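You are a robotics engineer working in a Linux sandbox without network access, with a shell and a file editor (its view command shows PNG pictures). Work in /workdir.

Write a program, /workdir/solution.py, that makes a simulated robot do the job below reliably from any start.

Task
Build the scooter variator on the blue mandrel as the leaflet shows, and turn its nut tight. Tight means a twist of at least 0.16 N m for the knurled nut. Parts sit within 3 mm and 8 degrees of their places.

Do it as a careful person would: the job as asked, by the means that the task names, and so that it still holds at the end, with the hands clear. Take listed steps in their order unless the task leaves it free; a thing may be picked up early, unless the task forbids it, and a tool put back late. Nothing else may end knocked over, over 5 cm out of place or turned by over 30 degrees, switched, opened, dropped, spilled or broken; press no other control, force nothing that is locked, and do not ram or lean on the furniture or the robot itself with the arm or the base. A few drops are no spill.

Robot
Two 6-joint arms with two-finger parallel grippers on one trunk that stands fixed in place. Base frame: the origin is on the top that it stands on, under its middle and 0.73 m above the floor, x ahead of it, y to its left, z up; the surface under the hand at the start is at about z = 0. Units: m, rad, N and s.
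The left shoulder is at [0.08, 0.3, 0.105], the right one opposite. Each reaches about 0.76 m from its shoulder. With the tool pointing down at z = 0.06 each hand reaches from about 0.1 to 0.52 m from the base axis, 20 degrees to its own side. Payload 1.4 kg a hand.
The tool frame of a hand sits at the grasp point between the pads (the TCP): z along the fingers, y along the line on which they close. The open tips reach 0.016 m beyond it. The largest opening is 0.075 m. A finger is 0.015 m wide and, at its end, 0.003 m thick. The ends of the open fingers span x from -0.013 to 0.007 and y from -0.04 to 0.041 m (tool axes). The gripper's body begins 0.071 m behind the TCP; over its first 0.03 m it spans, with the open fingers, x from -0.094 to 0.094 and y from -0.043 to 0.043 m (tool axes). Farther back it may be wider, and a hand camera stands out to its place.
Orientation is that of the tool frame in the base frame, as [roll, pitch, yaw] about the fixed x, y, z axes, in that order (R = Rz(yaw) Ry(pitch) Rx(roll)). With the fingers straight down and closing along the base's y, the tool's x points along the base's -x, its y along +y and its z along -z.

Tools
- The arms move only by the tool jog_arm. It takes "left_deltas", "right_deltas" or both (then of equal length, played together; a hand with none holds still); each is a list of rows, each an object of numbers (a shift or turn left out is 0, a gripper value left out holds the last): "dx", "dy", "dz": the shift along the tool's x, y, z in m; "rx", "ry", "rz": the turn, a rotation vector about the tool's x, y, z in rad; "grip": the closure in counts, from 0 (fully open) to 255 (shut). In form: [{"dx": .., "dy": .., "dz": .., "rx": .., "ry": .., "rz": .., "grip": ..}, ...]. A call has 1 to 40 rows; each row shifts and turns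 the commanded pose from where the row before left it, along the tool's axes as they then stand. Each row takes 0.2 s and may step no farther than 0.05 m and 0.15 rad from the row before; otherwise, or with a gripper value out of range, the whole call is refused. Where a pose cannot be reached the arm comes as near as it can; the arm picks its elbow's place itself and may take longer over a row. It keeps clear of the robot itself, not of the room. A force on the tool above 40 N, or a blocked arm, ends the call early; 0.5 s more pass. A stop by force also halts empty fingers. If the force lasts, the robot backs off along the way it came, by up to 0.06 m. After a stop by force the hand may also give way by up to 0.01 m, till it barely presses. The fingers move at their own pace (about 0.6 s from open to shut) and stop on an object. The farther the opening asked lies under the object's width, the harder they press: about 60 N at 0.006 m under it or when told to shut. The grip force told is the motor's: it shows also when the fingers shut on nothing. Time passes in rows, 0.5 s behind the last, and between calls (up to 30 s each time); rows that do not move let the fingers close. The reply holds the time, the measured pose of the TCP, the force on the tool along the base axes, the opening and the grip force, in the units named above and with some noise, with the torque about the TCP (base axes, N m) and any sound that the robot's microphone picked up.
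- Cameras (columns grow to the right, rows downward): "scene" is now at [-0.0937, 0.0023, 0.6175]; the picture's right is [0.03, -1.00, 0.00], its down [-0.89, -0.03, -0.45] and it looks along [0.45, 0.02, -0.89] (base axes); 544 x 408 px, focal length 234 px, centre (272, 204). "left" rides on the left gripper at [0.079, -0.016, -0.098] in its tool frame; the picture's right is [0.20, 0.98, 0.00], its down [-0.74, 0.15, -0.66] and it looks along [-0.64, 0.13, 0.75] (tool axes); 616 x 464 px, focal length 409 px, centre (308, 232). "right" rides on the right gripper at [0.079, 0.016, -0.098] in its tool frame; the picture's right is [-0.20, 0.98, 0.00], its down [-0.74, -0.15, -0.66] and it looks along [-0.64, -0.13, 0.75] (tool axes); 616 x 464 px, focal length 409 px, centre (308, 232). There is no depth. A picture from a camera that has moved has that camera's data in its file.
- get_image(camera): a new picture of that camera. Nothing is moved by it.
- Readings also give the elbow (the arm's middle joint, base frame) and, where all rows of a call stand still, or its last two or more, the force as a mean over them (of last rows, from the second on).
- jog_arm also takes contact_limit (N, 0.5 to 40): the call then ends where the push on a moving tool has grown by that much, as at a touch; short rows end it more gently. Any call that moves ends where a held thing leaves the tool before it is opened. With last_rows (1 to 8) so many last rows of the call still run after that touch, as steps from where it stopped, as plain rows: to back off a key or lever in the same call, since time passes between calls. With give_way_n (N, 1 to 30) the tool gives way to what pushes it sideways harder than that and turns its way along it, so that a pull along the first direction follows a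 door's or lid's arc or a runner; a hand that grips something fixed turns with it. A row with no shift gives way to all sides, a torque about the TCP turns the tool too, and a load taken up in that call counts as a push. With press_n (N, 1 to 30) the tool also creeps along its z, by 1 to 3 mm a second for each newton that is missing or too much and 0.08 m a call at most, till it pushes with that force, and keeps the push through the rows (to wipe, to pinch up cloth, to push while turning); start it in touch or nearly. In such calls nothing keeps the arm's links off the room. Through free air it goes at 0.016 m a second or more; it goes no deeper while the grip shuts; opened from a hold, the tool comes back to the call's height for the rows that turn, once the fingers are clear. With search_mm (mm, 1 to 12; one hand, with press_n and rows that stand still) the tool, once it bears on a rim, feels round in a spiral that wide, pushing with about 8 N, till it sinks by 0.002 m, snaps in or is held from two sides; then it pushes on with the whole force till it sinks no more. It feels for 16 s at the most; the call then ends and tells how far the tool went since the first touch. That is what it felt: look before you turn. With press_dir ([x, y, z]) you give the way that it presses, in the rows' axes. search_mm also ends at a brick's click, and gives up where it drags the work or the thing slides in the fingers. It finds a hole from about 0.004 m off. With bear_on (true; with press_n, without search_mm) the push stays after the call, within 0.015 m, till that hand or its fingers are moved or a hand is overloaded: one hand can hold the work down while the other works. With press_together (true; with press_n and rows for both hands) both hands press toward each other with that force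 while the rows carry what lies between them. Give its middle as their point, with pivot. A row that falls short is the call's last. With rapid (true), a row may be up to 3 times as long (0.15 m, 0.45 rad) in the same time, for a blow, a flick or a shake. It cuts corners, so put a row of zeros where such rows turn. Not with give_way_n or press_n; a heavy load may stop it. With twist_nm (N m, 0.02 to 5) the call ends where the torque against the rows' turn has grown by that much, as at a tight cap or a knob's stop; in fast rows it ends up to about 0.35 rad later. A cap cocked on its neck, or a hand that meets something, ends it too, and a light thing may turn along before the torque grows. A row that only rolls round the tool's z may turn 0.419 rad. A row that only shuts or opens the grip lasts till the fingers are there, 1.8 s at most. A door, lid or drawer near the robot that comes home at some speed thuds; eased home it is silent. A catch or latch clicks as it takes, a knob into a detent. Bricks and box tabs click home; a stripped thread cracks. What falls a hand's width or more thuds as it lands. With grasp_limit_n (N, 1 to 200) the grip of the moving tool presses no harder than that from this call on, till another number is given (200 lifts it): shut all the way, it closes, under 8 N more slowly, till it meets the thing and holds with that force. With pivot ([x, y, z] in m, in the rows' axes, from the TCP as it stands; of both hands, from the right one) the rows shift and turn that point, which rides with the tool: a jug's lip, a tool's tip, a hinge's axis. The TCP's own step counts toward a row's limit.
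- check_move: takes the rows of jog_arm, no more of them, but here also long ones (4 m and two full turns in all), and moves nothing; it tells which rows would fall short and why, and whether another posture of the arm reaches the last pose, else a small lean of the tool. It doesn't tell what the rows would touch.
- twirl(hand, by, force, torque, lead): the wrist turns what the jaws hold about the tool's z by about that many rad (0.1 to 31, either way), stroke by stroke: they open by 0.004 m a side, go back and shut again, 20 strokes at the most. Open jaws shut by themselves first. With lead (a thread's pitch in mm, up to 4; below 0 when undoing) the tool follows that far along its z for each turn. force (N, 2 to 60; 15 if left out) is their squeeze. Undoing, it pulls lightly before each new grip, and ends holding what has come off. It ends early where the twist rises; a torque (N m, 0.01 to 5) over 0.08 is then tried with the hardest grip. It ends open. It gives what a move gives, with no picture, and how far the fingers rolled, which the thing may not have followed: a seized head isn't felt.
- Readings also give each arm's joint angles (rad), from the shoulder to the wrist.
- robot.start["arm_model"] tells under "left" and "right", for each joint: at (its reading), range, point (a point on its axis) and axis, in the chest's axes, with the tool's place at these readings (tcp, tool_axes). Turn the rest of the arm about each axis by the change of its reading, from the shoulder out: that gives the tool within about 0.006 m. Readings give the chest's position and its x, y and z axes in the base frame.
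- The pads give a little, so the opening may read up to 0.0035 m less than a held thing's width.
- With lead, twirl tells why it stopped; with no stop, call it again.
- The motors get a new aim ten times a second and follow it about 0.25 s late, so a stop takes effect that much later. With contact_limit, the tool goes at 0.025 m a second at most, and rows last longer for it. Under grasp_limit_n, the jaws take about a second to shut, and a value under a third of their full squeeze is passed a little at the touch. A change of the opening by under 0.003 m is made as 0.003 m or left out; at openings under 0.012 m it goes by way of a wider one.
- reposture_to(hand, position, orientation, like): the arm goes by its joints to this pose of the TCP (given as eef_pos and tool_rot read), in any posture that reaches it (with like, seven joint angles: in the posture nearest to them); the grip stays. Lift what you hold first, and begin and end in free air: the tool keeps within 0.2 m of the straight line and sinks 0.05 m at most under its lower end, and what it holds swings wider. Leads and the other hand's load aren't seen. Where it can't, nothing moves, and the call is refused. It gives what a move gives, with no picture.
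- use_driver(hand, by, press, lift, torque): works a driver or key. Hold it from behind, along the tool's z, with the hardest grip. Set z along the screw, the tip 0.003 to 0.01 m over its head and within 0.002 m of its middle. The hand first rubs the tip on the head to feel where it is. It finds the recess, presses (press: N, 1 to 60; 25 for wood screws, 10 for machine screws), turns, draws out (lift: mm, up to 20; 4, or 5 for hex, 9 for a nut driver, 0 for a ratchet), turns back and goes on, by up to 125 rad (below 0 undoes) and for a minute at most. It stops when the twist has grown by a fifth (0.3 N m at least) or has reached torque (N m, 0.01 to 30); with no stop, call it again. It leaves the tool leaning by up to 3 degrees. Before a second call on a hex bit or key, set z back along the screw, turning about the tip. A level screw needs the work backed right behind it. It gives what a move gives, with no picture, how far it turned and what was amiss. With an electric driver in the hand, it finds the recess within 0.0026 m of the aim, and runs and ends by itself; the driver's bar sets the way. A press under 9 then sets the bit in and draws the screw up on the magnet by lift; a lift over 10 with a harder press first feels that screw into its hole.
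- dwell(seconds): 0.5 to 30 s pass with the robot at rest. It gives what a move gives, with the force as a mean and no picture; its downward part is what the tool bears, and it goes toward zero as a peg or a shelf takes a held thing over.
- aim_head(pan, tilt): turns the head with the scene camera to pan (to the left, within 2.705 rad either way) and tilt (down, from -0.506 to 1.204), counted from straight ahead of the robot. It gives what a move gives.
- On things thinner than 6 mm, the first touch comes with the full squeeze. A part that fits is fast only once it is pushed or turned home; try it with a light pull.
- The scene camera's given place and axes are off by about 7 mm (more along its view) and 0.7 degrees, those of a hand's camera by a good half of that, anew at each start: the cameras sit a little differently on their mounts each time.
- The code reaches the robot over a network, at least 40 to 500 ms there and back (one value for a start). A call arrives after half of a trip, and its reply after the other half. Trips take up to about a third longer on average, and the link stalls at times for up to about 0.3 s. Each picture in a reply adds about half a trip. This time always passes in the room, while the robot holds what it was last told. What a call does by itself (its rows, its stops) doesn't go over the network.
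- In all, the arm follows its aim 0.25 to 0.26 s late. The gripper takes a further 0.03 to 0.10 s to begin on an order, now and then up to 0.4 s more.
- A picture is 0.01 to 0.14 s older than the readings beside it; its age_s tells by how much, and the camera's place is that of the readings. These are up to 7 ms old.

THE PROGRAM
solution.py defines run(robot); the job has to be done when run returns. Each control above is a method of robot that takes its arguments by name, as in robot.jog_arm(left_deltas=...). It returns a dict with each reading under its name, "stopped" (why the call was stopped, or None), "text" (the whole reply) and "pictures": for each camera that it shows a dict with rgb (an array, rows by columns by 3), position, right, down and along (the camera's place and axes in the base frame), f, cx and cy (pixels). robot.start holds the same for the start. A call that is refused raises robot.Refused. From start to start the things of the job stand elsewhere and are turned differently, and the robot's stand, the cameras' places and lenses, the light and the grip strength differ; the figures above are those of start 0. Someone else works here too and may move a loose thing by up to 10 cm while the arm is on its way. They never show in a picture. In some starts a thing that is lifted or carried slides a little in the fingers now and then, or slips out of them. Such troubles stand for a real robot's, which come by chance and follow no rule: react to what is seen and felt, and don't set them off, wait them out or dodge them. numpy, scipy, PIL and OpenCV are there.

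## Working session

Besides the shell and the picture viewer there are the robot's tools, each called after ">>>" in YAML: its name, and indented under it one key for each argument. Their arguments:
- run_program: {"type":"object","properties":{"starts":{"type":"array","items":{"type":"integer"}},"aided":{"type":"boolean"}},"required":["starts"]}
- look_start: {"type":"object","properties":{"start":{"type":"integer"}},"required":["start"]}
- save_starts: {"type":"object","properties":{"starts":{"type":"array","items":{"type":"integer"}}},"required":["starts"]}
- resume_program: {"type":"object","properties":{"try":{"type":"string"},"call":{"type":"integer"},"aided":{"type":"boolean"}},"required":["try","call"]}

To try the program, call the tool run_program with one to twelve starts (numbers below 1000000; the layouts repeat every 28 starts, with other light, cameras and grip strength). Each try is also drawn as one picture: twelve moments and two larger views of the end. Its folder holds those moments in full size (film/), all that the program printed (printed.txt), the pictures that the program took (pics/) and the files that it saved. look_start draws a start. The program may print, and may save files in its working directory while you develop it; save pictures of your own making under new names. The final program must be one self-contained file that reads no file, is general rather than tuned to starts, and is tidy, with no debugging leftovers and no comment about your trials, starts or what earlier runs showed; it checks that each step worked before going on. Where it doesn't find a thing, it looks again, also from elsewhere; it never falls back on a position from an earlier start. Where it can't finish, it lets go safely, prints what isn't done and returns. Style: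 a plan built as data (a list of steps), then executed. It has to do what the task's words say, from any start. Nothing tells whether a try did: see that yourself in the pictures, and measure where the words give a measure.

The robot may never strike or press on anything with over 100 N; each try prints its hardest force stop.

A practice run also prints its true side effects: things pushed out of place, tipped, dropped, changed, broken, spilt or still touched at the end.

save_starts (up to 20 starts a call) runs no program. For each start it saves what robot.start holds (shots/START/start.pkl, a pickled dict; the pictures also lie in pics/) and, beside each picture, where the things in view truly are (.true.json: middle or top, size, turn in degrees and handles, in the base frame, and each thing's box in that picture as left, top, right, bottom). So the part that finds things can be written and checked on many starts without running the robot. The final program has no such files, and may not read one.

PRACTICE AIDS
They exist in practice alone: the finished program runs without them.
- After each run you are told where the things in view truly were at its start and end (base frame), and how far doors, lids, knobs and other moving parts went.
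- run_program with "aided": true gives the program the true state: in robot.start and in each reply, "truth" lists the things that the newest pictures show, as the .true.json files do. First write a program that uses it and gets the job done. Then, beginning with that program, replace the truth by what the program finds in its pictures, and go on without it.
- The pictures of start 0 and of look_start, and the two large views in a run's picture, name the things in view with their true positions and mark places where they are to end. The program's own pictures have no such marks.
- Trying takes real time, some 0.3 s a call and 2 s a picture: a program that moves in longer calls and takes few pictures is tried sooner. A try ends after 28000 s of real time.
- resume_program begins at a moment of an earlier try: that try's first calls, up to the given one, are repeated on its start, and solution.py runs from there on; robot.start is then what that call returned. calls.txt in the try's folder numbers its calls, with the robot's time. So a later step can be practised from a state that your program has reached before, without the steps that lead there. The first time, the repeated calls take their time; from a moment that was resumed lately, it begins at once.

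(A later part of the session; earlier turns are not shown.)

```bash
cd /workdir && cat src/j_plan.py src/k_job.py
```

```text
# ---------------------------------------------------------------- choosing grips

Hold = namedtuple('Hold', 'cost tool spare part', defaults=(None,))
Plan = namedtuple('Plan', 'cost grip pick place')
Goal = namedtuple('Goal', 'poses lift drop', defaults=(12 * MM,))
HAND_CORNERS = np.concatenate([hull.corners for hull in HAND])
OPENING, LET_GO = 12 * MM, 6 * MM


def narrowed(goal, pose):
    return goal._replace(poses=Pose.stack([pose]))


def entry(tool, kind):
    """The shift from a grip to where the open fingers are clear of the part."""
    if kind is FIXED_PULLEY:
        return -unit(tool.R[..., 2] * [1, 1, 0]) * 20 * MM
    return (min(kind.shape.height, 20 * MM) + 12 * MM) * UP


def strain(arm, tools, shifts):
    """How awkward these tool poses, and the same shifted, are for the arm; infinite where it cannot take them."""
    joints = [arm.joints(tools.shifted(shift)) for shift in shifts]
    leeway = np.min([arm.leeway(q) for q in joints], 0)
    cost = 0.4 * fade(leeway, 0.25, 0.0) + 0.04 * abs(joints[0][..., 5]) + 0.1 * abs(joints[0][..., 4] - np.pi / 2)
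    for mishap in arm.mishaps:
        cost = cost + 0.3 * (norm(tools.p - mishap.p) < 8 * MM) * ((tools.R * mishap.R).sum((-1, -2)) > 2.93)
    low = tools.p[..., 2] + (tools.R[..., 2, :] @ HAND_CORNERS.T).min(-1) < 3 * MM
    return np.where((leeway > 0.0) & ~low, cost + 0.5 * fade(joints[0][..., 2], 0.9, 0.4), np.inf)


def best_hold(costs, tools, judge, limit):
    """The cheapest of the tool poses, once the judge has added its cost (and any spare height) to each."""
    best = Hold(limit, None, 0.0)
    for k in np.argsort(costs):
        if costs[k] >= best.cost:
            break
        cost, spare = judge(tools[k])
        if costs[k] + cost < best.cost:
            best = Hold(costs[k] + cost, tools[k], spare)
    return best


def crowding(room):
    return 0.5 * fade(room, 4 * MM, 0.8 * MM) if room > 0.8 * MM else np.inf


def is_roomy(arm, tool, width, obstacles):
    q = arm.joints(tool)
    return arm.leeway(q) > 0 and arm.clearance(q, width + OPENING, obstacles) > 0


def nearby(obstacles, place):
    return obstacles[norm(obstacles[:, :2] - place[:2]) < 0.33]


def plan_place(arm, grip, goal, obstacles, limit=np.inf):
    """How to put the part, held with this grip, at one of the goal's poses; it may be let go a little above."""
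    def judge(tool):
        for spare in np.array([0, 1.5, 3, 5, 8, 12, 17, 23]) * MM:
            if spare <= goal.drop:
                room = arm.clearance(arm.joints(tool.raised(spare)), grip.width + LET_GO, obstacles)
                if room > 0.8 * MM:
                    above = (arm.clearance(arm.joints(tool.raised(goal.lift * share)), grip.width + LET_GO, obstacles)
                             for share in (0.35, 0.7, 1))
                    return crowding(min(room, *above)) + spare / 0.02, spare
        return np.inf, 0.0

    tools = goal.poses @ grip.tool
    best = best_hold(strain(arm, tools, (0, goal.lift * UP)), tools, judge, limit)
    return best._replace(part=best.tool and best.tool @ grip.tool.inv())


def picks(arm, kind, pose, grip):
    """The strains and the tool poses of all the ways to take a part with this grip."""
    tools = pose @ kind.likenesses @ grip.tool
    return strain(arm, tools, (0, entry(tools, kind), 35 * MM * UP)), tools


def plan_pick(arm, kind, pose, grip, obstacles, limit=np.inf):
    """How to take a part with this grip; the part's own skin is among the obstacles."""
    def judge(tool):
        q, outside = arm.joints(tool), arm.joints(tool.shifted(entry(tool, kind)))
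        room = arm.clearance(q, grip.width + OPENING, obstacles)
        if room > 0.8 * MM and arm.clearance(q, grip.width + 5 * MM, obstacles) > 0:
            return crowding(min(room, arm.clearance(outside, grip.width + OPENING, obstacles) - 2 * MM)), 0.0
        return np.inf, 0.0

    return best_hold(*picks(arm, kind, pose, grip), judge, limit)


def can_pick(arm, kind, pose, obstacles, limit=np.inf):
    around = nearby(np.r_[obstacles, pose(kind.shape.skin)], pose.p)
    return any(plan_pick(arm, kind, pose, grip, around, limit - grip.cost).tool for grip in kind.grips)


def plan_move(arm, kind, pose, goal, obstacles, limit=3.0):
    """The best way for this arm to take a part from its pose to the goal; None if there is none."""
    around_pick = nearby(np.r_[obstacles, pose(kind.shape.skin)], pose.p)
    around_place = nearby(obstacles, goal.poses.p.mean(0))
    places = [strain(arm, goal.poses @ grip.tool, (0, goal.lift * UP)).min() for grip in kind.grips]
    least = [grip.cost + picks(arm, kind, pose, grip)[0].min() + place for grip, place in zip(kind.grips, places)]
    best = Plan(limit, None, None, None)
    for k in np.argsort(least):
        if least[k] >= best.cost - 0.05:
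            break
        grip = kind.grips[k]
        pick = plan_pick(arm, kind, pose, grip, around_pick, best.cost - grip.cost - places[k])
        place = pick.tool and plan_place(arm, grip, goal, around_place, best.cost - grip.cost - pick.cost)
        if place and place.tool:
            best = Plan(grip.cost + pick.cost + place.cost, grip, pick, place)
    return best if best.grip else None
# ---------------------------------------------------------------- knowing where things are

SEATS = {FIXED_PULLEY: 0.0333, SHIM: 0.0543, BOSS: 0.0583, SLIDING_PULLEY: 0.0543, RAMP_PLATE: 0.0873, SPACER: 0.1053,
         NUT: 0.1153}
ROLLER_SEAT, SLIDE_SEAT = Pose([0.028, 0.0075, 0.023], SIDEWAYS), Pose([0.036, 0, 0.0325])
FINE = (5, 4, 3, 2, 2, 1.5)


def lost(part, what):
    """Marks a part as one that has to be found again, and gives the trouble to raise."""
    part.lost, part.fitted = True, False
    return Trouble(f'the {part.kind.name} {what}')


def alike(kind, poses):
    """All the poses that look like these."""
    both = Pose.stack(poses)[:, None] @ kind.likenesses
    return Pose(both.p.reshape(-1, 3), both.R.reshape(-1, 3, 3))


def nearest_alike(kind, poses, pose):
    """The pose that looks like one of these and differs least from the given one."""
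    options = alike(kind, poses)
    best = options[np.argmin(30 * norm(options.p - pose.p) - (options.R * pose.R).sum((1, 2)))]
    return best if kind.period else best @ spin(log(best.R.T @ pose.R)[2])


class Watcher:
    """Keeps track of the loose parts, the held part and the stack on the mandrel, by the hands' cameras."""

    def __init__(self, robot):
        self.robot, self.bench = robot, Bench()
        self.arms = self.left, self.right = Arm(robot, 'left'), Arm(robot, 'right')
        self.mandrel = self.surveyed = self.middle = self.grid = None

    def survey(self):
        """Calibrates the arms, finds all the parts and maps the rest of the bench."""
        self.bench, self.mandrel = Bench(), None
        guess = mandrel_side([self.robot.start['pictures']['scene']])
        for arm in self.arms:
            arm.rise()
            arm.grip(WIDEST)
            find_fingers(arm, [self.robot.start['pictures'][arm.name], arm.picture()])
            arm.grip(0)
            arm.park(unknown_bench(guess or 0.0))
        if cached(self): return  #DEV
        self.middle = mandrel_side([self.robot.start['pictures']['scene'],
                                    self.robot.get_image(camera='scene')['pictures']['scene']]) or 0.2
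        self.grid = Grid((-0.05, self.middle - 0.45), (0.72, 0.85), 2 * MM)
        views, self.bench.clutter = [], unknown_bench(self.middle)
        for arm in self.arms:
            own = self.tour(arm, survey_stops(arm, self.middle, self.bench.clutter))
            arm.bench_tint = bench_tint(own, self.middle) if own else None
            for view in own:
                view.bench_tint = arm.bench_tint
            views += own
        dump('survey', (self.arms, views, self.middle))  #DEV
        matches = matched_features(views)
        calibrate(self.arms, views, matches)
        self.bench.take_stock(views, self.grid)
        calibrate(self.arms, views, np.r_[matches, self.bench.matched_parts(views)])
        self.bench.review(views)
        self.bench.take_stock(views, self.grid, rare=True)
        views += self.look_for_missing()
        self.bench.add_rests(views, self.grid)
        self.bench.map_clutter(views, Grid((-0.1, self.middle - 0.55), (0.8, 1.05), 6 * MM))
        dump('cache', (self.arms, self.bench, self.middle))  #DEV
        self.begin_stack()

    def begin_stack(self):
        self.mandrel, = self.bench.all(MANDREL)
        self.mandrel.pose = self.surveyed = Pose(self.mandrel.pose.p * [1, 1, 0])
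        self.mandrel.fitted = True

    def stack(self):
        return [part for part in self.bench.parts if part.fitted]

    def seats(self, kind):
        """The places on the stack that are still free for this kind."""
        if kind in SEATS:
            outward = bearing(self.surveyed.p - self.left.base)
            yaws = {FIXED_PULLEY: (0, 12 * DEG), SLIDING_PULLEY: (outward, outward + np.pi),
                    RAMP_PLATE: [pulley.pose.yaw for pulley in self.bench.all(SLIDING_PULLEY)]}.get(kind, (0,))
            return [self.mandrel.pose @ Pose(SEATS[kind] * UP, rot_z(yaw - self.mandrel.pose.yaw)) for yaw in yaws]
        pulley, = self.bench.all(SLIDING_PULLEY)
        seats = ([pulley.pose @ spin(angle * DEG) @ ROLLER_SEAT for angle in range(30, 360, 60)] if kind is ROLLER else
                 [pulley.pose @ spin(angle * DEG) @ SLIDE_SEAT for angle in range(0, 360, 120)])
        return [seat for seat in seats
                if all(norm(seat(kind.shape.middle) - part.middle) > 10 * MM for part in self.bench.all(kind, True))]

    def above(self, pose, height):
        return pose.shifted(height * self.mandrel.pose.R[:, 2])

    # ------------------------------------------------ close looks

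    def see_part(self, part, view, turns=None):
        """Corrects a loose part's pose from a close picture."""
        kind, shape, screens = part.kind, part.kind.shape, self.bench.screens(part)
        level = part.pose if part.aloft else kind.settled(part.pose).raised(part.support())
        if turns is None:
            round_on_top = kind is FIXED_PULLEY or not kind.period and abs(level.R[2, 2]) > 0.5
            turns = np.array([0] if round_on_top else [0, -1, 1]) * min(10 * DEG, 3 * MM / shape.radius)
        free = freedom((3, 3, 2), (0.5, 0.5, 10 * (len(turns) > 1)))
        for reach, rises in ((7 * MM, (0, -4, 4)), (16 * MM, (0, -4, 4, -8, 8))):
            poses = [level.turned(turn, part.middle).raised(rise * MM) for rise in rises for turn in turns]
            found = locate(shape, poses, [view], reach, free, screens, count=6)
            if found.score > 0.48:
                break
        show('part', view, part, found, screens)  #DEV
        if found.score * fade(colour_share(kind, found.pose, [view]), -0.5, 0.2) < 0.35:
            raise lost(part, 'is not in its place')
        part.pose = found.pose

    def see_fins(self, part):
        """Finds how the fixed pulley is turned; its fins show only from the side."""
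        for view in self.tour(self.left, [close_view(self.left, part.middle, (60, 54, 48), 0, self.bench.obstacles())], False):
            self.see_part(part, view, np.arange(-12, 12, 1.5) * DEG)

    def see_hold(self, arm, view, first=False):
        """Corrects the pose of the held part in the hand, where the picture shows enough of it."""
        part, shape, screens = arm.held, arm.held.kind.shape, self.bench.screens(arm.held)
        part.pose = guess = view.tool @ arm.in_hand
        if len(visible_edges(shape, guess, view, screens)[0]) < 0.6 * len(visible_edges(shape, guess, view, ())[0]):
            return
        swings = part.kind.period or abs(arm.in_hand.R[1, 2]) < 0.7
        free = freedom((1.5, 0.3, 1.5), (1.5, 5 * bool(swings), 1.5), view.tool.R)
        found = fit(shape, guess, [view], free, screens, FINE)
        if first or found.score < 0.8 * part.score:
            poses = [nudge_about(guess, np.r_[0, 0, 0, view.tool.R[:, 1] * turn * DEG], view.tool(TIPS))
                     for turn in ((0, -5, 5, -10, 10, -16, 16, -24, 24) if swings else (0,))]
            other = locate(shape, poses, [view], 7 * MM, free, screens, view.tool.R.T[::2], reaches=FINE)
            found = other if other.score > 1.1 * found.score else found
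        show('hold', view, part, found, screens, guess)  #DEV
        if found.score > 0.3:
            part.pose, part.score, arm.in_hand = found.pose, found.score, view.tool.inv() @ found.pose

    def see_stack(self, view, before=None, reaches=(5 * MM, 15 * MM)):
        """Moves the mandrel and all that is on it to where this picture has them; a part may be before them."""
        base, turning = self.mandrel.pose, bool(self.bench.all(SLIDING_PULLEY, True))
        group = Group([(part.kind.shape, base.inv() @ part.pose) for part in self.stack()])
        screens, guess = [(before.kind.shape, before.pose)] if before else [], self.surveyed @ spin(base.yaw)
        for reach in reaches:
            turns = np.arange(-1, 1.1, 0.25 if reach > 5 * MM else 1) * reach / 0.1 if turning else (0,)
            poses = [(base @ spin(turn)).raised(rise * MM) for turn in turns for rise in (0, -2.5, 2.5)]
            found = locate(group, poses, [view], reach, freedom((2, 2, 1.5), (0.6, 0.6, 3 * turning)), screens, guess=guess)
            if found.score > 0.38:
                break
        show('stack', view, group, found, screens, guess)  #DEV
        if found.score < 0.27:
            raise Trouble('the mandrel is not seen')
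        moved = (found.pose(group.middle) - guess(group.middle)) * [1, 1, 0]
        self.surveyed = self.surveyed.shifted(moved * (0.3 if norm(moved) < 5 * MM else 1))
        for part in self.stack() + [before] * (before is not None and before is not view.arm.held):
            part.pose = found.pose @ base.inv() @ part.pose
        if self.bench.all(RAMP_PLATE, True):
            for part in self.bench.all(SLIDING_PULLEY) + self.bench.all(RAMP_PLATE):
                found = fit(part.kind.shape, part.pose, [view], freedom((0.2, 0.2, 0.3), (0, 0, 3), part.pose.R),
                            self.bench.screens(part), (6, 4, 3, 2, 2, 1.5))
                note('  yaw', part.kind.name, round(found.score, 2), (found.pose - part.pose)[5:] / DEG)  #DEV
                part.pose = part.pose @ spin(log(part.pose.R.T @ found.pose.R)[2])

    def see_seated(self, part, view):
        """Makes sure that the part sits where it was put, and counts it to the stack."""
        kind = part.kind
        if not kind.large:
            part.pose = nearest_alike(kind, self.seats(kind), part.pose)
        part.fitted = kind.large
        self.see_stack(view, None if kind.large else part)
        screens = self.bench.screens(part)
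        found = fit(kind.shape, part.pose, [view], freedom((1, 1, 2), (2, 2, 3)), screens, (6, 4, 3, 2, 2, 1.5))
        show('seated', view, part, found, screens)  #DEV
        if found.score < 0.3 or norm(found.pose(kind.shape.middle) - part.middle) > 2.5 * MM:
            raise lost(part, 'is not seen in its seat')
        part.fitted = True

    def see_nut(self, view):
        """How high over its seat the nut is on the shaft."""
        nut, = self.bench.all(NUT)
        nut.fitted = False
        self.see_stack(view, nut)
        seat, screens = self.seats(NUT)[0], self.bench.screens(nut)
        found = locate(NUT.shape, [self.above(seat, height * MM) for height in range(-2, 18, 2)], [view], 0.6 * MM,
                       freedom((0.3, 0.3, 3), (1, 1, 0)), screens)
        show('nut', view, nut, found, screens, seat)  #DEV
        if found.score < 0.3:
            raise lost(nut, 'is not on the shaft')
        nut.pose, nut.fitted = found.pose, True
        return (found.pose.p - seat.p)[2]

    # ------------------------------------------------ looking again

    def tour(self, arm, stops, park=True):
        """Pictures from those of the stops that the arm gets to."""
        views, stops, obstacles = [], [q for q in stops if q is not None], self.bench.obstacles(arm.held)
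        while stops:
            try:
                arm.travel(stops.pop(int(np.argmin([abs(q - arm.q).max() for q in stops]))), obstacles)
                views.append(arm.look())
            except Trouble as trouble:
                print(f'A view is left out: {trouble}.')
        if park:
            arm.park(obstacles)
        return views

    def look_round(self, place):
        """Pictures of the bench round a place, by the hand that is nearer to it."""
        arm = self.right if place[1] < -0.1 and self.right.bench_tint is not None else self.left
        if arm is self.right:
            self.left.park(self.bench.obstacles())
        stops = [steep_view(arm, np.r_[place[:2] + shift, 0], roll, self.bench.obstacles(), 0.3)
                 for shift, roll in zip(ring(0.05, 3, bearing(place - arm.base)), (0, -100, 100))]
        views = self.tour(arm, stops, arm is self.right)
        self.bench.review(views)
        self.bench.take_stock(views, self.grid, rare=True)

    def look_for_missing(self):
        """Looks all over the bench, from ever new sides, till no part is missing; gives the pictures."""
        views = []
        for shift in ring(0.035, 3):
            if self.bench.missing():
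                self.left.park(self.bench.obstacles())
                for arm in self.arms:
                    if arm.bench_tint is not None:
                        views += self.tour(arm, bench_stops(arm, self.middle, self.bench.obstacles(), shift))
                self.bench.review(views)
                self.bench.take_stock(views, self.grid, rare=True)
        if self.bench.missing():
            raise Trouble('not found: ' + ', '.join(kind.name for kind in self.bench.missing()))
        return views

    def stack_views(self):
        """Close pictures of the stack from three sides; their cameras are made to agree on where it stands."""
        target, placed = self.mandrel.pose(0.09 * UP), []
        stops = [close_view(self.left, target, tilts, heading, self.bench.obstacles(self.left.held))
                 for tilts, heading in (((35, 45, 25), -70), ((10, 20, 30), 0), ((35, 45, 25), 70))]
        for view in self.tour(self.left, stops, False):
            try:
                self.see_stack(view, reaches=(5 * MM, 15 * MM, 40 * MM))
                placed.append((view, self.mandrel.pose))
            except Trouble as trouble:
                print(f'A view is left out: {trouble}.')
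        for view, pose in placed:
            view.place(self.mandrel.pose @ pose.inv() @ view.tool)
        return [view for view, _ in placed]

    def find_on_stack(self, part, views):
        """Tells whether a lost part lies in a seat, or is caught above one."""
        kind, screens = part.kind, self.bench.screens(part)
        seats = [seat @ spin(turn) for seat in self.seats(kind)
                 for turn in (np.arange(0, kind.period, 4 * DEG) if kind.large else (0,))]
        top = SHAFT_TOP - SEATS[kind] if kind in SEATS else 16 * MM
        poses = [self.above(seat, height) for seat in seats for height in np.arange(0, top + MM, 2.5 * MM)]
        found = locate(kind.shape, poses, views, 0.6 * MM, freedom((1, 1, 2), (3, 3, 3)), screens, count=6)
        show('again', views[0], part, found, screens)  #DEV
        if found.score * fade(colour_share(kind, found.pose, views), -0.1, 0.35) < 0.35:
            return False
        seat = nearest_alike(kind, seats, found.pose)
        part.fitted = kind is NUT or norm((found.pose - seat)[:3]) < 2.5 * MM and norm((found.pose - seat)[3:]) < 7 * DEG
        part.pose, part.aloft, part.staged, part.lost = found.pose, True, True, False
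        return True
```

```bash
cd /workdir && cat src/l_handle.py; cat pl.py
```

```text
# ---------------------------------------------------------------- handling things

class Handler(Watcher):
    """Picks parts up, puts them down, and moves them about till the left arm can take them to the mandrel."""

    def travel(self, arm, tool, stay_above=False):
        arm.travel(arm.joints(tool), self.bench.obstacles(arm.held), stay_above)

    def pick(self, arm, part, plan):
        """Looks at the part from just outside its grip, takes it and lifts it."""
        kind, tool = part.kind, plan.pick.tool
        on_part, outside, arm.width = part.pose.inv() @ tool, entry(tool, kind), plan.grip.width
        arm.mishaps.append(tool)
        arm.grip(arm.width + OPENING)
        self.travel(arm, tool.shifted(outside))
        for attempt in range(4):
            arm.settle(tool.shifted(outside), side=outside, anew=attempt == 0)
            self.see_part(part, arm.look())
            tool = part.pose @ on_part
            error = tool.shifted(outside) - arm.pose()
            if norm(error[:2]) < 2.5 * MM and norm(error[3:]) < 3 * DEG:
                break
        if norm(tool.p - plan.pick.tool.p) > 6 * MM and not is_roomy(arm, tool, arm.width, self.bench.obstacles(part)):
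            raise Trouble(f'the {kind.name} has been moved')
        if kind is FIXED_PULLEY:
            tool = tool @ Pose([2 * MM, 0, 0])
        arm.way_out = [tool.shifted(outside)]
        arm.go_straight(tool, 8 * MM)
        note('at grip', (tool - arm.pose()) * 1e3)  #DEV
        arm.settle(tool, (1.5 * MM, 1.5 * MM), tries=3, side=outside, learn=0.1)
        note('at grip', (tool - arm.pose()) * 1e3)  #DEV
        if norm(tool(TIPS) - arm.pose()(TIPS)) > 4 * MM:
            raise Trouble(f'something is in the way at the {kind.name}')
        arm.grip(0)
        meant, got, middle = on_part.inv(), arm.pose().inv() @ part.pose, kind.shape.middle
        twist = np.r_[got(middle) - meant(middle), (got - meant)[3:]] * [1, 0, 1, 0, 1, 0]
        arm.held, arm.in_hand, part.score = part, nudge_about(meant, twist, meant(middle)), 0.0
        note('gap', round(arm.gap * 1e3, 1), arm.width * 1e3)  #DEV
        if not arm.is_holding():
            raise Trouble(f'the {kind.name} was missed')
        lift = max(35 * MM, SHAFT_TOP + 8 * MM - part.pose.p[2]) if part.aloft else 35 * MM
        arm.way_out, part.aloft = [arm.pose().raised(lift)], False
        arm.go_straight(arm.way_out[0], 7 * MM, learn=0.2)
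        arm.way_out, arm.mishaps = [], arm.mishaps[:-1]
        self.see_hold(arm, arm.look(), first=True)

    def place_for_held(self, arm, *goals):
        """How to put the held part down at the first of these goals that allows it."""
        grip, obstacles = Grip(arm.in_hand.inv(), arm.width, 0), self.bench.obstacles(arm.held)
        for goal in goals:
            place = plan_place(arm, grip, goal, obstacles)
            if place.tool:
                return place
        raise Trouble(f'the {arm.held.kind.name} is held askew')

    def let_go(self, arm, lift):
        """Opens the fingers and takes them away."""
        kind, tool = arm.held.kind, arm.pose()
        tool = tool.shifted(entry(tool, kind)) if kind is FIXED_PULLEY else tool
        arm.grip(arm.width + LET_GO)
        arm.held, arm.way_out = None, [tool, *arm.way_out[-1:]]
        if kind is FIXED_PULLEY:
            arm.go_straight(tool, 7 * MM)
        arm.go_straight(tool.raised(lift), 10 * MM)
        arm.way_out = []

    def put_down(self, arm, *goals):
        part, place = arm.held, self.place_for_held(arm, *goals)
        self.travel(arm, place.tool.raised(goals[0].lift))
        arm.settle(place.tool.raised(goals[0].lift), (3 * MM, 3 * MM), tries=1)
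        self.see_hold(arm, arm.look())
        place = self.place_for_held(arm, narrowed(goals[0], place.part), *goals)
        arm.go_straight(place.tool.raised(place.spare + 8 * MM), 8 * MM, learn=0.2)
        arm.go_straight(place.tool.raised(place.spare), 4 * MM)
        note('put down', (arm.pose() - place.tool) * 1e3)  #DEV
        part.pose, part.staged = part.kind.settled(arm.pose() @ arm.in_hand), True
        self.let_go(arm, goals[0].lift)
        self.see_part(part, arm.look())

    def lay_aside(self, arm):
        """Puts the held part down on a free place, in the best attitude that its hold allows."""
        goals = [list(self.staging_goals(arm.held.kind, spot)) for spot in self.free_spots(arm.held, arm)]
        self.put_down(arm, *itertools.chain(*zip(*goals)))

    # ------------------------------------------------ moving parts to better places

    def free_spots(self, part, arm):
        """Roomy places on the bench that this arm and the left one reach well."""
        ground = self.bench.ground
        room = cKDTree(self.bench.obstacles(part)[:, :2]).query(ground)[0] - part.kind.shape.radius
        far = np.array([norm(ground - one.base[:2]) for one in (self.left, arm)])
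        cost = (1.5 * fade(room, 0.1, 0.02) + (room < 0.03) * 9 + (abs(far - 0.3) / 0.15).max(0) ** 2
                + 9 * (norm(ground - part.middle[:2]) < 0.03))
        for _ in range(5):
            spot = ground[cost.argmin()]
            cost = cost + 9 * (norm(ground - spot) < 0.05)
            yield spot

    def staging_goals(self, kind, spot):
        """Ways to lay the part there: as it is fitted, so that it tips into that attitude, or any way that is left."""
        outward = bearing(spot - self.left.base[:2])
        yaws = [rot_z(outward + (turn + half) * DEG) for turn in (0, -20, 20, -40, 40) for half in (0, 180)]
        tilts = [exp([*axis, 0]) for axis in ring(14 * DEG, 4)]
        for attitudes in ([yaw @ kind.usual[0] for yaw in yaws],
                          [yaw @ tilt @ kind.usual[0] for yaw in yaws for tilt in tilts],
                          [yaw @ R for yaw in yaws for R in kind.usual[1:] + kind.rare if R is not OVERTURNED]):
            if attitudes:
                yield Goal(alike(kind, [kind.resting(R, spot) for R in attitudes]), 36 * MM)

    def staging_plan(self, part):
        arms, obstacles = [arm for arm in self.arms if arm.bench_tint is not None], self.bench.obstacles(part)
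        for level in range(3):
            options = []
            for arm in arms:
                if can_pick(arm, part.kind, part.pose, obstacles):
                    for spot in self.free_spots(part, arm):
                        goal = next(itertools.islice(self.staging_goals(part.kind, spot), level, None), None)
                        plan = goal and plan_move(arm, part.kind, part.pose, goal, obstacles, 2.5)
                        if plan:
                            options.append((plan.cost + 0.3 * (arm is self.right), arm, plan, goal))
                            break
            if options:
                return min(options, key=lambda option: option[0])[1:]
        return None

    def stage(self, part):
        """Moves a part to where the left arm can take it well; tells whether there was a way to."""
        found = part.kind is not FIXED_PULLEY and self.staging_plan(part)
        if not found:
            return False
        arm, plan, goal = found
        note('stage', part.kind.name, arm.name, part.kind.grips.index(plan.grip), round(plan.cost, 2), plan.place.spare, part.pose.p * 1e3, plan.place.tool.p * 1e3)  #DEV
        if arm is self.right:
            self.left.park(self.bench.obstacles())
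        self.pick(arm, part, plan)
        self.put_down(arm, narrowed(goal, plan.place.part), goal)
        if arm is self.right:
            arm.park(self.bench.obstacles())
        return True

    def make_room(self):
        """Moves away, while the stack is still low, the small parts that it would shut in later."""
        loose = [part for part in self.bench.parts if part.kind in KIT and not part.fitted]
        foot = self.surveyed.p
        later = np.r_[self.bench.obstacles(*loose), column(foot, foot + 0.07 * UP, 0.055), column(foot, foot + 0.105 * UP, 0.046)]
        for part in loose:
            if part.kind in (ROLLER, RAMP_PLATE, SLIDE, SPACER, NUT) and not part.staged and norm(part.middle - foot) < 0.22:
                if not any(can_pick(arm, part.kind, part.pose, later, 1.2) for arm in self.arms):
                    self.stage(part)

    def hindrance(self, part, goal):
        """The loose part that is most in the way of taking this one to its goal."""
        loose = [other for other in self.bench.parts if other.kind in KIT and not other.fitted and other is not part]
        plan = plan_move(self.left, part.kind, part.pose, goal, self.bench.obstacles(part, *loose))
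        if not plan or not loose:
            return None
        q = self.left.joints(plan.pick.tool.shifted(entry(plan.pick.tool, part.kind) / 2))
        return min(loose, key=lambda other: self.left.clearance(q, plan.grip.width + OPENING, other.pose(other.kind.shape.skin)))

    def prepare(self, kind, goal):
        """A loose part of this kind and the plan that takes it to the goal; parts are moved about till there is one."""
        for _ in range(5):
            parts = sorted(self.bench.all(kind, False), key=lambda part: (not part.staged, norm(part.middle - self.left.base)))
            for part in parts:
                limit = 3.0 if part.staged or not part.is_usual() else 1.35
                plan = plan_move(self.left, kind, part.pose, goal, self.bench.obstacles(part), limit)
                if plan:
                    return part, plan
            if not any(self.stage(part) for part in parts):
                for part in parts:
                    part.staged = True
                    if not plan_move(self.left, kind, part.pose, goal, self.bench.obstacles(part)):
                        other = self.hindrance(part, goal)
                        if other and self.stage(other):
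                            break
        raise Trouble(f'there is no way to take the {kind.name} to its place')

    # ------------------------------------------------ after a trouble

    def withdraw(self, arm):
        """Takes the hand out of whatever it is in, and finds out whether it still holds its part."""
        arm.read(self.robot.dwell(seconds=1))
        if arm.held and not arm.is_holding():
            arm.held.pose, arm.held.lost = arm.pose() @ arm.in_hand, True
            arm.held = None
        if arm.way_out and not arm.held:
            arm.grip(min(arm.gap, arm.width) + LET_GO)
        while arm.way_out:
            arm.go_straight(arm.way_out.pop(0), 8 * MM)

    def recover(self):
        """Frees the hands and looks again at the place of the trouble, till all parts are known once more."""
        places = [arm.pose().p for arm in self.arms if arm.pose().p[2] < 0.2]
        for arm in self.arms:
            self.withdraw(arm)
            if arm.held and arm.held.kind is not FIXED_PULLEY:
                self.lay_aside(arm)
        if not self.mandrel or self.left.held:
            return
        self.right.park(self.bench.obstacles())
        self.left.grip(0)
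        gone = [part for part in self.bench.parts if part.lost]
        places = [part.middle for part in gone] or places
        if any(norm((place - self.surveyed.p)[:2]) < 0.08 for place in places):
            views = self.stack_views()
            places = [part.middle for part in gone if not (views and self.find_on_stack(part, views))]
        self.bench.parts = [part for part in self.bench.parts if not part.lost]
        for place in places:
            self.look_round(place)
        self.look_for_missing()

    def clear_hands(self):
        """Puts down whatever is held and takes the hands away."""
        for arm in self.arms:
            for action in (self.withdraw, lambda one: one.held and self.lay_aside(one),
                           lambda one: one.park(self.bench.obstacles(one.held))):
                try:
                    action(arm)
                except Trouble as trouble:
                    print(f'While clearing the hands: {trouble}.')
"offline planning check: python pl.py K..."
exec(open('off.py').read())
def job_for(k):
    j=object.__new__(Builder); arms,j.bench,j.middle=undump(f'cache/{k}.pkl'); j.arms=j.left,j.right=arms
    for a in arms: a.mishaps=[];a.held=None;a.lag=USUAL_LAG
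    for p in j.bench.parts: p.staged=False
    j.begin_stack(); return j
if __name__=='__main__':
  for k in map(int,sys.argv[1:]):
    j=job_for(k); out=[]; t=time.time()
    for kind in [FIXED_PULLEY,SHIM,BOSS,SLIDING_PULLEY]+[ROLLER]*6+[RAMP_PLATE]+[SLIDE]*3+[SPACER,NUT]:
        tag=''
        if 1:
            def fake(part,choices,turn,along):
                global tag
                if not j.turning_hold(part,choices,turn).tool: tag+='t!'; return False
                for o in along: o.pose=j.turned(o.pose,turn)
                tag+='t'; return True
            j.turn=fake
            if kind not in SEATS: j.bring_seat_in_reach(kind)
        def stage(part):
            global tag
            f=part.kind is not FIXED_PULLEY and j.staging_plan(part)
            if not f: tag+='x'; return False
            tag+='s'+f[0].name[0]+('' if part.kind is kind else '('+part.kind.name+')'); part.pose=part.kind.settled(f[1].place.part); part.staged=True; return True
        j.stage=stage
        if kind in (FIXED_PULLEY,SLIDING_PULLEY): j.make_room()
        try:
            part,plan=j.prepare(kind,j.goal(kind)); part.pose=plan.place.part; out.append(f'{kind.name[:5]} {tag}{plan.cost:.1f}'+(f'^{plan.place.spare*1e3:.0f}' if plan.place.spare else ''))
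        except Trouble as e:
            part=j.bench.all(kind,False)[0]; part.pose=j.seats(kind)[0]; out.append(f'{kind.name[:5]} {tag} NONE')
        part.fitted=True
    print(k,round(time.time()-t),' | '.join(out),flush=True)
```

```bash
cd /workdir && cat src/m_build.py src/z_plan.py dev.py
```

```text
# ---------------------------------------------------------------- building

THREAD_LEAD = 1.75 * MM / (2 * np.pi)
POST_GRIPS = grips(4, (40, 0, 44), (0, 1, 0), -UP, (20, 0, 40, -20, -40), (3,))
POST_ABOVE_SEAT = 14.5 * MM
TIGHT_TWIST = 0.25


class Builder(Handler):
    """Puts the parts on the mandrel and turns the nut."""

    def goal(self, kind):
        seats = self.seats(kind)
        if kind not in SEATS:
            return Goal(alike(kind, seats), 33 * MM, 11 * MM if kind is ROLLER else 3 * MM)
        lift = SHAFT_TOP + 8 * MM - SEATS[kind]
        if kind is NUT:
            return Goal(Pose.stack([seats[0] @ spin(bearing(seats[0].p - self.left.base) + 35 * DEG - seats[0].yaw)]), lift)
        return Goal(alike(kind, seats), lift, lift / 3)

    def fetch(self, kind):
        """Brings a part of this kind over the stack; gives the tool's pose at its seat."""
        arm, goals = self.left, [self.goal(kind)]
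        if not arm.held:
            if kind is FIXED_PULLEY:
                self.see_fins(self.bench.all(kind)[0])
            part, plan = self.prepare(kind, goals[0])
            goals.insert(0, narrowed(goals[0], plan.place.part))
            note('plan', kind.name, kind.grips.index(plan.grip), round(plan.cost, 2), plan.place.spare, arm.joints(plan.pick.tool), arm.joints(plan.place.tool))  #DEV
            if kind.large:
                arm.grip(plan.grip.width + OPENING)
                self.travel(arm, plan.place.tool.raised(goals[0].lift + 4 * MM))
                arm.settle(plan.place.tool.raised(goals[0].lift), tries=1, anew=True)
                self.see_stack(arm.look())
            self.pick(arm, part, plan)
        tool = self.place_for_held(arm, *goals).tool
        self.travel(arm, tool.raised(goals[0].lift + 4 * MM), stay_above=True)
        arm.way_out = [arm.pose()]
        return tool

    def aim(self, arm, tool, lift, within, inward=0.0):
        """Brings the held part over its seat, by pictures that show both; tells how to put it there."""
        part, kind = arm.held, arm.held.kind
        for attempt in range(7):
            view, wanted = arm.look(), tool @ arm.in_hand
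            self.see_hold(arm, view)
            if not kind.large:
                self.see_stack(view, part)
            seat = nearest_alike(kind, self.seats(kind), wanted)
            tool, over = seat @ arm.in_hand.inv(), self.above(seat.shifted(-inward * seat.R[:, 0]), lift)
            error = (over(kind.shape.middle) - part.middle) @ rot_z(-arm.side * arm.q[0])
            askew = norm((seat - part.pose)[3:])
            note('aim', error * 1e3, round(askew / DEG, 1))  #DEV
            if attempt and (abs(error) < (*within, 2.5 * MM)).all() and askew < 2 * DEG:
                break
            if attempt == 0:
                arm.go_straight((over @ arm.in_hand.inv()).raised(5 * MM))
            arm.settle(over @ arm.in_hand.inv(), within, arm.in_hand(kind.shape.middle), anew=attempt == 0)
        return self.place_for_held(arm, narrowed(self.goal(kind), seat))

    def sink(self, arm, tool, height):
        """Lowers the tool to a height over this pose; tells by how much it is held up."""
        arm.go_straight(self.above(tool, height), 4 * MM)
        note('sink', round(height * 1e3), (arm.pose() - self.above(tool, height)) * 1e3, _R.last['left_contact_force'])  #DEV
        return (arm.pose().p - self.above(tool, height).p)[2]

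    def lower(self, arm, tool, heights):
        """Lowers the held ring down the shaft through these heights, feeling round wherever it is held up."""
        for height in heights:
            radii = [4 * MM, 3 * MM, 2 * MM, 1 * MM]
            while (short := self.sink(arm, tool, height)) > 3.3 * MM:
                if not radii:
                    raise Trouble(f'the {arm.held.kind.name} does not go down the shaft')
                press = self.above(tool, max(height - 2 * MM, height + short - 7 * MM))
                arm.follow([arm.joints(press.shifted([*xy, 0])) for xy in [*ring(radii.pop(), 10), (0, 0)]])
            tool = tool.shifted((arm.pose().p - self.above(tool, height).p) * [0.5, 0.5, 0])

    def thread(self, arm, tool):
        """Takes the held ring down the shaft to its seat."""
        kind = arm.held.kind
        top = SHAFT_TOP - SEATS[kind] - (9 * MM if kind is FIXED_PULLEY else 0)
        place = self.aim(arm, tool, top + 5 * MM, (0.9 * MM, 0.8 * MM))
        self.lower(arm, place.tool, [*np.arange(top - 7 * MM, place.spare + 3 * MM, -10 * MM), place.spare])
        return place

    def nest(self, arm, tool):
        """Lowers the held roller into its pocket."""
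        for _ in range(5):
            place = self.aim(arm, tool, 18 * MM, (0.8 * MM, 0.6 * MM))
            if self.sink(arm, place.tool, place.spare) < 3 * MM:
                return place
            tool = place.tool
            arm.go_straight(self.above(tool, 22 * MM), 6 * MM)
        raise Trouble('the roller does not go into its pocket')

    def straddle(self, arm, tool):
        """Lowers the held slide over its post, leans it on the post and lets it down into the notch."""
        for _ in range(4):
            place = self.aim(arm, tool, POST_ABOVE_SEAT + 3 * MM, (0.8 * MM, 0.7 * MM), 2 * MM)
            tool, level = place.tool, place.part.R[:, :2] * MM
            if self.sink(arm, tool.shifted(level @ (-2, 0)), POST_ABOVE_SEAT - 5 * MM) < 2.5 * MM:
                for lean in ((2.5, 0), (4, 1.5), (4, -1.5), (1, 0)):
                    arm.go_straight(self.above(tool.shifted(level @ lean), POST_ABOVE_SEAT - 4 * MM), 2 * MM)
                    if self.sink(arm, tool.shifted(level @ lean), place.spare) + place.spare < 5.5 * MM:
                        return place
            if CFG.get('peek'): self.see_hold(arm, arm.look())  #DEV
            arm.go_straight(arm.pose().raised(12 * MM), 6 * MM)
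        raise Trouble('the slide does not go onto its post')

    def put_on(self, kind, count=1):
        """Takes parts of this kind to their seats till so many are on the stack."""
        arm = self.left
        while len(self.bench.all(kind, True)) < count:
            if kind not in SEATS:
                self.bring_seat_in_reach(kind)
            tool = self.fetch(kind)
            part, place = arm.held, {ROLLER: self.nest, SLIDE: self.straddle}.get(kind, self.thread)(arm, tool)
            part.pose, way_out = place.part, arm.way_out
            self.let_go(arm, 20 * MM)
            if kind is not FIXED_PULLEY:
                arm.way_out = way_out
            self.see_seated(part, arm.look())
            arm.go_straight(arm.pose().raised(max(self.goal(kind).lift - 20 * MM if kind in SEATS else 0, 15 * MM)), 14 * MM)
            arm.way_out = []

    # ------------------------------------------------ turning things on the shaft

    def turned(self, pose, turn, lead=0.0):
        """The pose, taken round the shaft (clockwise from above if turn > 0) and down the thread."""
        base = self.mandrel.pose
        return base @ Pose(-turn * lead * UP, rot_z(-turn)) @ base.inv() @ pose

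    def stroke(self, tool, turn, lead=0.0, step=0.1):
        """The joint readings, as far as the arm has them, that take the tool round the shaft."""
        angles = np.linspace(0, turn, int(abs(turn) / step) + 2)[1:]
        path = self.left.joints(Pose.stack([self.turned(tool, angle, lead) for angle in angles]))
        return list(path[:np.argmax(np.r_[self.left.leeway(path), -1] < 0.02)])

    def turning_hold(self, part, choices, turn):
        """The best hold on a part of the stack from which the hand can turn it so far; its tool is None if there is none."""
        def judge(tool):
            return crowding(min(self.left.clearance(self.left.joints(self.turned(tool, share * turn).raised(lift)),
                                                    choices[0].width + OPENING, obstacles if share == 0 else others)
                                for share in (0, 0.5, 1) for lift in (0, 20 * MM))), 0.0

        obstacles, others = self.bench.obstacles(), self.bench.obstacles(*self.turning_parts())
        poses = alike(part.kind, [part.pose])
        tools = Pose.stack([poses[k] @ grip.tool for grip in choices for k in range(len(poses.p))])
        costs = np.max([strain(self.left, self.turned(tools, share * turn), (0, 25 * MM * UP))
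                        for share in np.linspace(0, 1, 5)], 0)
        return best_hold(costs + np.repeat([grip.cost for grip in choices], len(poses.p)), tools, judge, 3.0)

    def turning_parts(self):
        return [part for part in self.stack() if part.kind in (SLIDING_PULLEY, ROLLER, RAMP_PLATE, SLIDE)]

    def turn(self, part, choices, turn, along):
        """Turns a part of the stack, and some others along with it; tells whether the arm has a way to."""
        arm, hold = self.left, self.turning_hold(part, choices, turn)
        if not hold.tool:
            return False
        on_part, arm.width = part.pose.inv() @ hold.tool, choices[0].width
        arm.grip(arm.width + OPENING)
        self.travel(arm, self.above(hold.tool, 25 * MM))
        arm.settle(self.above(hold.tool, 20 * MM), anew=True)
        self.see_stack(arm.look())
        tool = part.pose @ on_part
        arm.way_out = [self.above(tool, 25 * MM)]
        arm.go_straight(tool, 6 * MM)
        arm.settle(tool, tries=2, learn=0.1)
        arm.grip(0, grasp_limit_n=15)
        arm.way_out = [self.above(self.turned(tool, turn), 25 * MM)]
        arm.follow(self.stroke(arm.pose(), turn))
        arm.grip(arm.width + LET_GO, grasp_limit_n=200)
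        for other in along:
            other.pose = self.turned(other.pose, turn)
        arm.go_straight(arm.way_out.pop())
        self.see_stack(arm.look())
        return True

    def bring_seat_in_reach(self, kind):
        """Turns the sliding pulley, by a post or by the ramp plate, till the arm reaches a free seat well."""
        def awkwardness(turn):
            turned = goal._replace(poses=self.turned(goal.poses, turn))
            around = np.concatenate([others] + [self.turned(part.pose, turn)(part.kind.shape.skin) for part in along])
            least = 3.0
            for grip in kind.grips:
                if grip.cost < 0.3:
                    least = grip.cost + plan_place(self.left, grip, turned, around, least - grip.cost).cost
            return least

        goal, along = self.goal(kind), self.turning_parts()
        others = nearby(self.bench.obstacles(*along), self.surveyed.p)
        handle, = self.bench.all(RAMP_PLATE, True) or self.bench.all(SLIDING_PULLEY)
        if (kind is ROLLER or self.bench.all(SLIDE, True)) and (now := awkwardness(0)) > (1.2 if kind is ROLLER else 0.9):
            for cost, turn in sorted((awkwardness(turn), turn) for turn in np.array([60, -60, 90, -90]) * DEG):
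                note('turn', turn, now, cost)  #DEV
                if cost < now - 0.2 and self.turn(handle, POST_GRIPS if kind is ROLLER else RAMP_PLATE.grips, turn, along):
                    break

    def true_up_ramp(self):
        """Turns the ramp plate till the posts stand in the middle of its notches."""
        (ramp,), (pulley,) = self.bench.all(RAMP_PLATE), self.bench.all(SLIDING_PULLEY)
        for _ in range(4):
            askew = wrap(ramp.pose.yaw - pulley.pose.yaw, RAMP_PLATE.period)
            note('ramp askew', askew / DEG)  #DEV
            if abs(askew) < 1.3 * DEG or not self.turn(ramp, RAMP_PLATE.grips, askew, [ramp]):
                break

    def start_nut(self):
        """Sets the nut on the thread and turns it in by a stroke."""
        arm = self.left
        if self.bench.all(NUT, True):
            return
        place = self.aim(arm, self.fetch(NUT), SHAFT_TOP + 5 * MM - SEATS[NUT], (0.8 * MM, 0.7 * MM))
        self.lower(arm, place.tool, [10 * MM])
        arm.follow(self.stroke(self.above(place.tool, 6 * MM), 100 * DEG, THREAD_LEAD))
        arm.go_straight(arm.pose().raised(0.5 * MM))
        arm.held.pose = arm.pose() @ arm.in_hand
        self.let_go(arm, 20 * MM)
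        self.see_nut(arm.look())

    def turn_nut(self, tool, turn, squeeze):
        """One stroke on the nut, and the way back; tells by how much the twist grew, and whether that stopped it."""
        arm, path = self.left, self.stroke(tool, turn, THREAD_LEAD, 0.08)
        arm.way_out = [self.above(tool, 25 * MM)]
        arm.settle(tool, (1.5 * MM, 1.5 * MM), tries=2, learn=0.1)
        arm.grip(0, grasp_limit_n=squeeze)
        if not arm.is_holding():
            raise Trouble('the nut was missed')
        reply = arm.follow(path, twist_nm=TIGHT_TWIST)
        done = int(np.argmin([abs(q - arm.q).max() for q in path]))
        note('stroke', done, len(path), round(arm.gap * 1e3, 1), (arm.pose() - arm.pose(path[done])) * 1e3, reply['left_ft_torque'], reply['left_grasp_force'], reply['stopped'])  #DEV
        arm.grip(arm.width + 16 * MM, grasp_limit_n=200)
        arm.follow(path[:done:2][::-1] + [arm.joints(tool)])
        return bool(reply['stopped'])

    def tighten(self):
        """Turns the nut down, stroke by stroke, till it is in its seat and has twice stopped the hand by its twist."""
        self.start_nut()
        arm, (nut,) = self.left, self.bench.all(NUT)
        for turn in np.array([140, 110, 80, 50]) * DEG:
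            hold = self.turning_hold(nut, NUT.grips, turn)
            if hold.tool:
                break
        else:
            raise Trouble('the nut is out of reach')
        on_axis, arm.width, stops = Pose(nut.pose.p).inv() @ hold.tool, NUT.grips[0].width, 0
        arm.grip(arm.width + 16 * MM)
        self.travel(arm, self.above(hold.tool, 20 * MM))
        arm.go_straight(self.above(hold.tool, 3 * MM))
        for _ in range(int(60 / turn)):
            height = self.see_nut(arm.look())
            stopped = self.turn_nut(Pose(nut.pose.p) @ on_axis, turn, CFG.get('squeeze', 30))
            stops = stops + 1 if stopped and height < 1.2 * MM else 0
            if stops == 2:
                return
        raise Trouble('the nut does not get tight')
# ---------------------------------------------------------------- the plan

Step = namedtuple('Step', 'name action arguments')
ATTEMPTS = 6

PLAN = [
    Step('find the parts', Builder.survey, ()),
    Step('make room round the mandrel', Builder.make_room, ()),
    Step('put on the fixed pulley', Builder.put_on, (FIXED_PULLEY,)),
    Step('put on the shim', Builder.put_on, (SHIM,)),
    Step('put on the boss', Builder.put_on, (BOSS,)),
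    Step('make room round the stack', Builder.make_room, ()),
    Step('put on the sliding pulley', Builder.put_on, (SLIDING_PULLEY,)),
    *(Step(f'put in roller {number} of 6', Builder.put_on, (ROLLER, number)) for number in range(1, 7)),
    Step('put on the ramp plate', Builder.put_on, (RAMP_PLATE,)),
    Step('true up the ramp plate', Builder.true_up_ramp, ()),
    *(Step(f'put on slide {number} of 3', Builder.put_on, (SLIDE, number)) for number in range(1, 4)),
    Step('put on the spacer', Builder.put_on, (SPACER,)),
    Step('start the nut', Builder.start_nut, ()),
    Step('turn the nut tight', Builder.tighten, ()),
]


def carry_out(builder, step):
    """Tries a step, and again after each trouble; tells whether it got done."""
    for attempt in range(ATTEMPTS):
        try:
            if attempt:
                builder.recover()
            step.action(builder, *step.arguments)
            return True
        except (Trouble, builder.robot.Refused) as trouble:
            print(f'{step.name}: {trouble}.')
            note('TROUBLE', trouble)  #DEV
    return False


def run(robot):
    builder, undone = Builder(robot), []
    for number, step in enumerate(PLAN):
        builder = checkpoint(builder, number)  #DEV
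        if builder is None: return  #DEV
        if number < builder.first: continue  #DEV
        if not carry_out(builder, step):
            undone = PLAN[number:]
            break
    builder.clear_hands()
    print('Not done: ' + '; '.join(step.name for step in undone) if undone else 'The variator is built and its nut is tight.')


# ================= development harness (not in the final file)
import pickle, sys, time, io, os
np.set_printoptions(precision=1, suppress=True, linewidth=220)
_LOG = []
def note(*a):
    with open('notes.txt', 'a') as f: print(f'[{_R.n if _R else 0} {_R.clock if _R else 0:.0f}]', *a, file=f)
_R = None
def joints(tag, arm, *a):
    if _R:
        with open('joints.pkl', 'ab') as f: pickle.dump((tag, _R.n, arm.name, arm.q, arm.command, bool(arm.held) and arm.held.kind.name, *a), f)
class _P(pickle.Pickler):
    def persistent_id(self, o):
        if isinstance(o, _Robot): return 'robot'
        if type(o).__name__ == 'Kind': return 'kind:' + o.name
        if isinstance(o, type) and globals().get(o.__name__) is o: return 'class:' + o.__name__
    def reducer_override(self, o):
        if globals().get(type(o).__name__) is type(o) and type(o).__name__ in ('Pose', 'Arm', 'View', 'Part', 'Bench', 'Builder', 'Grid'):
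            return object.__new__, (type(o),), o.__dict__
        return NotImplemented
class _U(pickle.Unpickler):
    def persistent_load(self, k):
        if k == 'robot': return _R
        if k.startswith('kind:'): return [x for x in globals().values() if type(x).__name__ == 'Kind' and x.name == k[5:]][0]
        return globals()[k[6:]]
def dump(name, o):
    with open(name + '.pkl', 'wb') as f: _P(f).dump(o)
def undump(path):
    with open(path, 'rb') as f: return _U(f).load()
class _Robot:
    def __init__(s, r): s.r, s.start, s.Refused, s.n, s.clock, s.truth = r, r.start, r.Refused, 0, 0, None
    def __getattr__(s, k):
        def call(**kw):
            s.n += 1
            o = getattr(s.r, k)(**kw); s.clock = o.get('clock', s.clock); s.last = o
            if o.get('truth'): s.truth = o['truth']
            tail = o['text'].split('head pan')[-1].split('\n', 1)[1:] if 'head pan' in o['text'] else [o['text'][:80]]
            with open('texts.txt', 'a') as f: print(s.n, s.clock, k, o['text'].split('clock')[0][:300].replace('\n', ' | ') if 'clock' in o['text'] else '', '||', ''.join(tail)[:400].replace('\n', ' | '), [x for x in o['text'].split('\n') if 'sound' in x or 'heard' in x] or '', file=f)
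            return o
        return call
import json, glob
CFG = json.load(open('/workdir/cfg.json')) if os.path.exists('/workdir/cfg.json') else {}
def start_number(): return int(os.getcwd().split('start')[-1].split('_')[0])
def cached(job):
    path = f'/workdir/cache/{start_number()}.pkl'
    if not CFG.get('cache') or not os.path.exists(path): return False
    arms, job.bench, job.middle = undump(path); job.grid = Grid((-0.05, job.middle - 0.45), (0.72, 0.85), 2 * MM)
    for a, b in zip(job.arms, arms): a.offsets, a.shift, a.mount, a.bench_tint = b.offsets, b.shift, b.mount, b.bench_tint
    for p in job.bench.parts: p.staged = False
    job.begin_stack()
    return True
def checkpoint(job, number):
    if number == 0:
        job.first = 0
        if CFG.get('resume'):
            job = undump('/workdir/runs/' + CFG['resume']); _R.n = job.calls
            for a in job.arms: a.read(_R.start) if 'left_eef_pos' in _R.start else 0
    elif number > job.first:
        job.first, job.calls = number, _R.n; dump(f'job{number}_call{_R.n}', job)
    if number >= job.first: note('=====', number, PLAN[number].name)
    return None if number > CFG.get('last', 99) else job
def overlay(view, shape, pose, screens=(), zoom=300, pad=14):
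    uv = view.project(pose(shape.hull.corners)); lo = np.clip(uv.min(0) - pad, 0, view.size - 30).astype(int); hi = np.clip(uv.max(0) + pad, lo + 30, view.size).astype(int)
    im = view.rgb[lo[1]:hi[1], lo[0]:hi[0], ::-1]; im = (255 * (im / max(120, np.percentile(im, 99.5))).clip(0, 1) ** .7).astype(np.uint8); z = zoom / max(im.shape[:2]); im = cv2.resize(im, None, fx=z, fy=z, interpolation=cv2.INTER_CUBIC)
    for u in (view.project(pose(visible_edges(shape, pose, view, screens)[0])) - lo + .5) * z - .5: cv2.circle(im, tuple(np.round(u * 4).astype(int)), 3, (255, 0, 255), -1, cv2.LINE_AA, 2)
    return im[::-1, ::-1].copy()
def show(tag, view, thing, found, screens=(), before=None):
    shape = thing.kind.shape if hasattr(thing, 'kind') else thing; before = before or thing.pose; name = thing.kind.name if hasattr(thing, 'kind') else ''
    d = np.r_[(found.pose(shape.middle) - before(shape.middle)) * 1e3, (found.pose - before)[3:] / DEG]
    if tag == 'hold': d = np.r_[d[:3] @ view.tool.R, d[3:] @ view.tool.R]
    note(tag, name, round(found.score, 2), found.count, d)
    if not _R: return
    os.makedirs('ov', exist_ok=True); im = overlay(view, shape, found.pose, screens, 380); cv2.putText(im, f'{_R.n} {tag} {found.score:.2f}', (3, 14), 0, .5, (0, 255, 255)); cv2.imwrite(f'ov/{_R.n:04d}_{tag}.jpg', im)
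    if CFG.get('views'): dump(f'ov/{_R.n:04d}_{tag}', (view, thing if name else None, found.pose, before))
    for t in (_R.truth or []) if name and tag != 'stack' else []:
        if name in t['name'] and 'rest' not in t['name'] and norm(found.pose(shape.middle) - t['centre']) < .03: note('   truth', (found.pose(shape.middle) - t['centre']) * 1e3, 'tilt', t['tilt'], round(angle_between(found.pose.R[:, 2], UP) / DEG, 1), 'yaw', t['yaw'], round(found.pose.yaw / DEG, 1))
_run = run
def run(robot):
    global _R
    _R = _Robot(robot); t = time.time()
    try: _run(_R)
    except Exception:
        import traceback; note(traceback.format_exc()); raise
```

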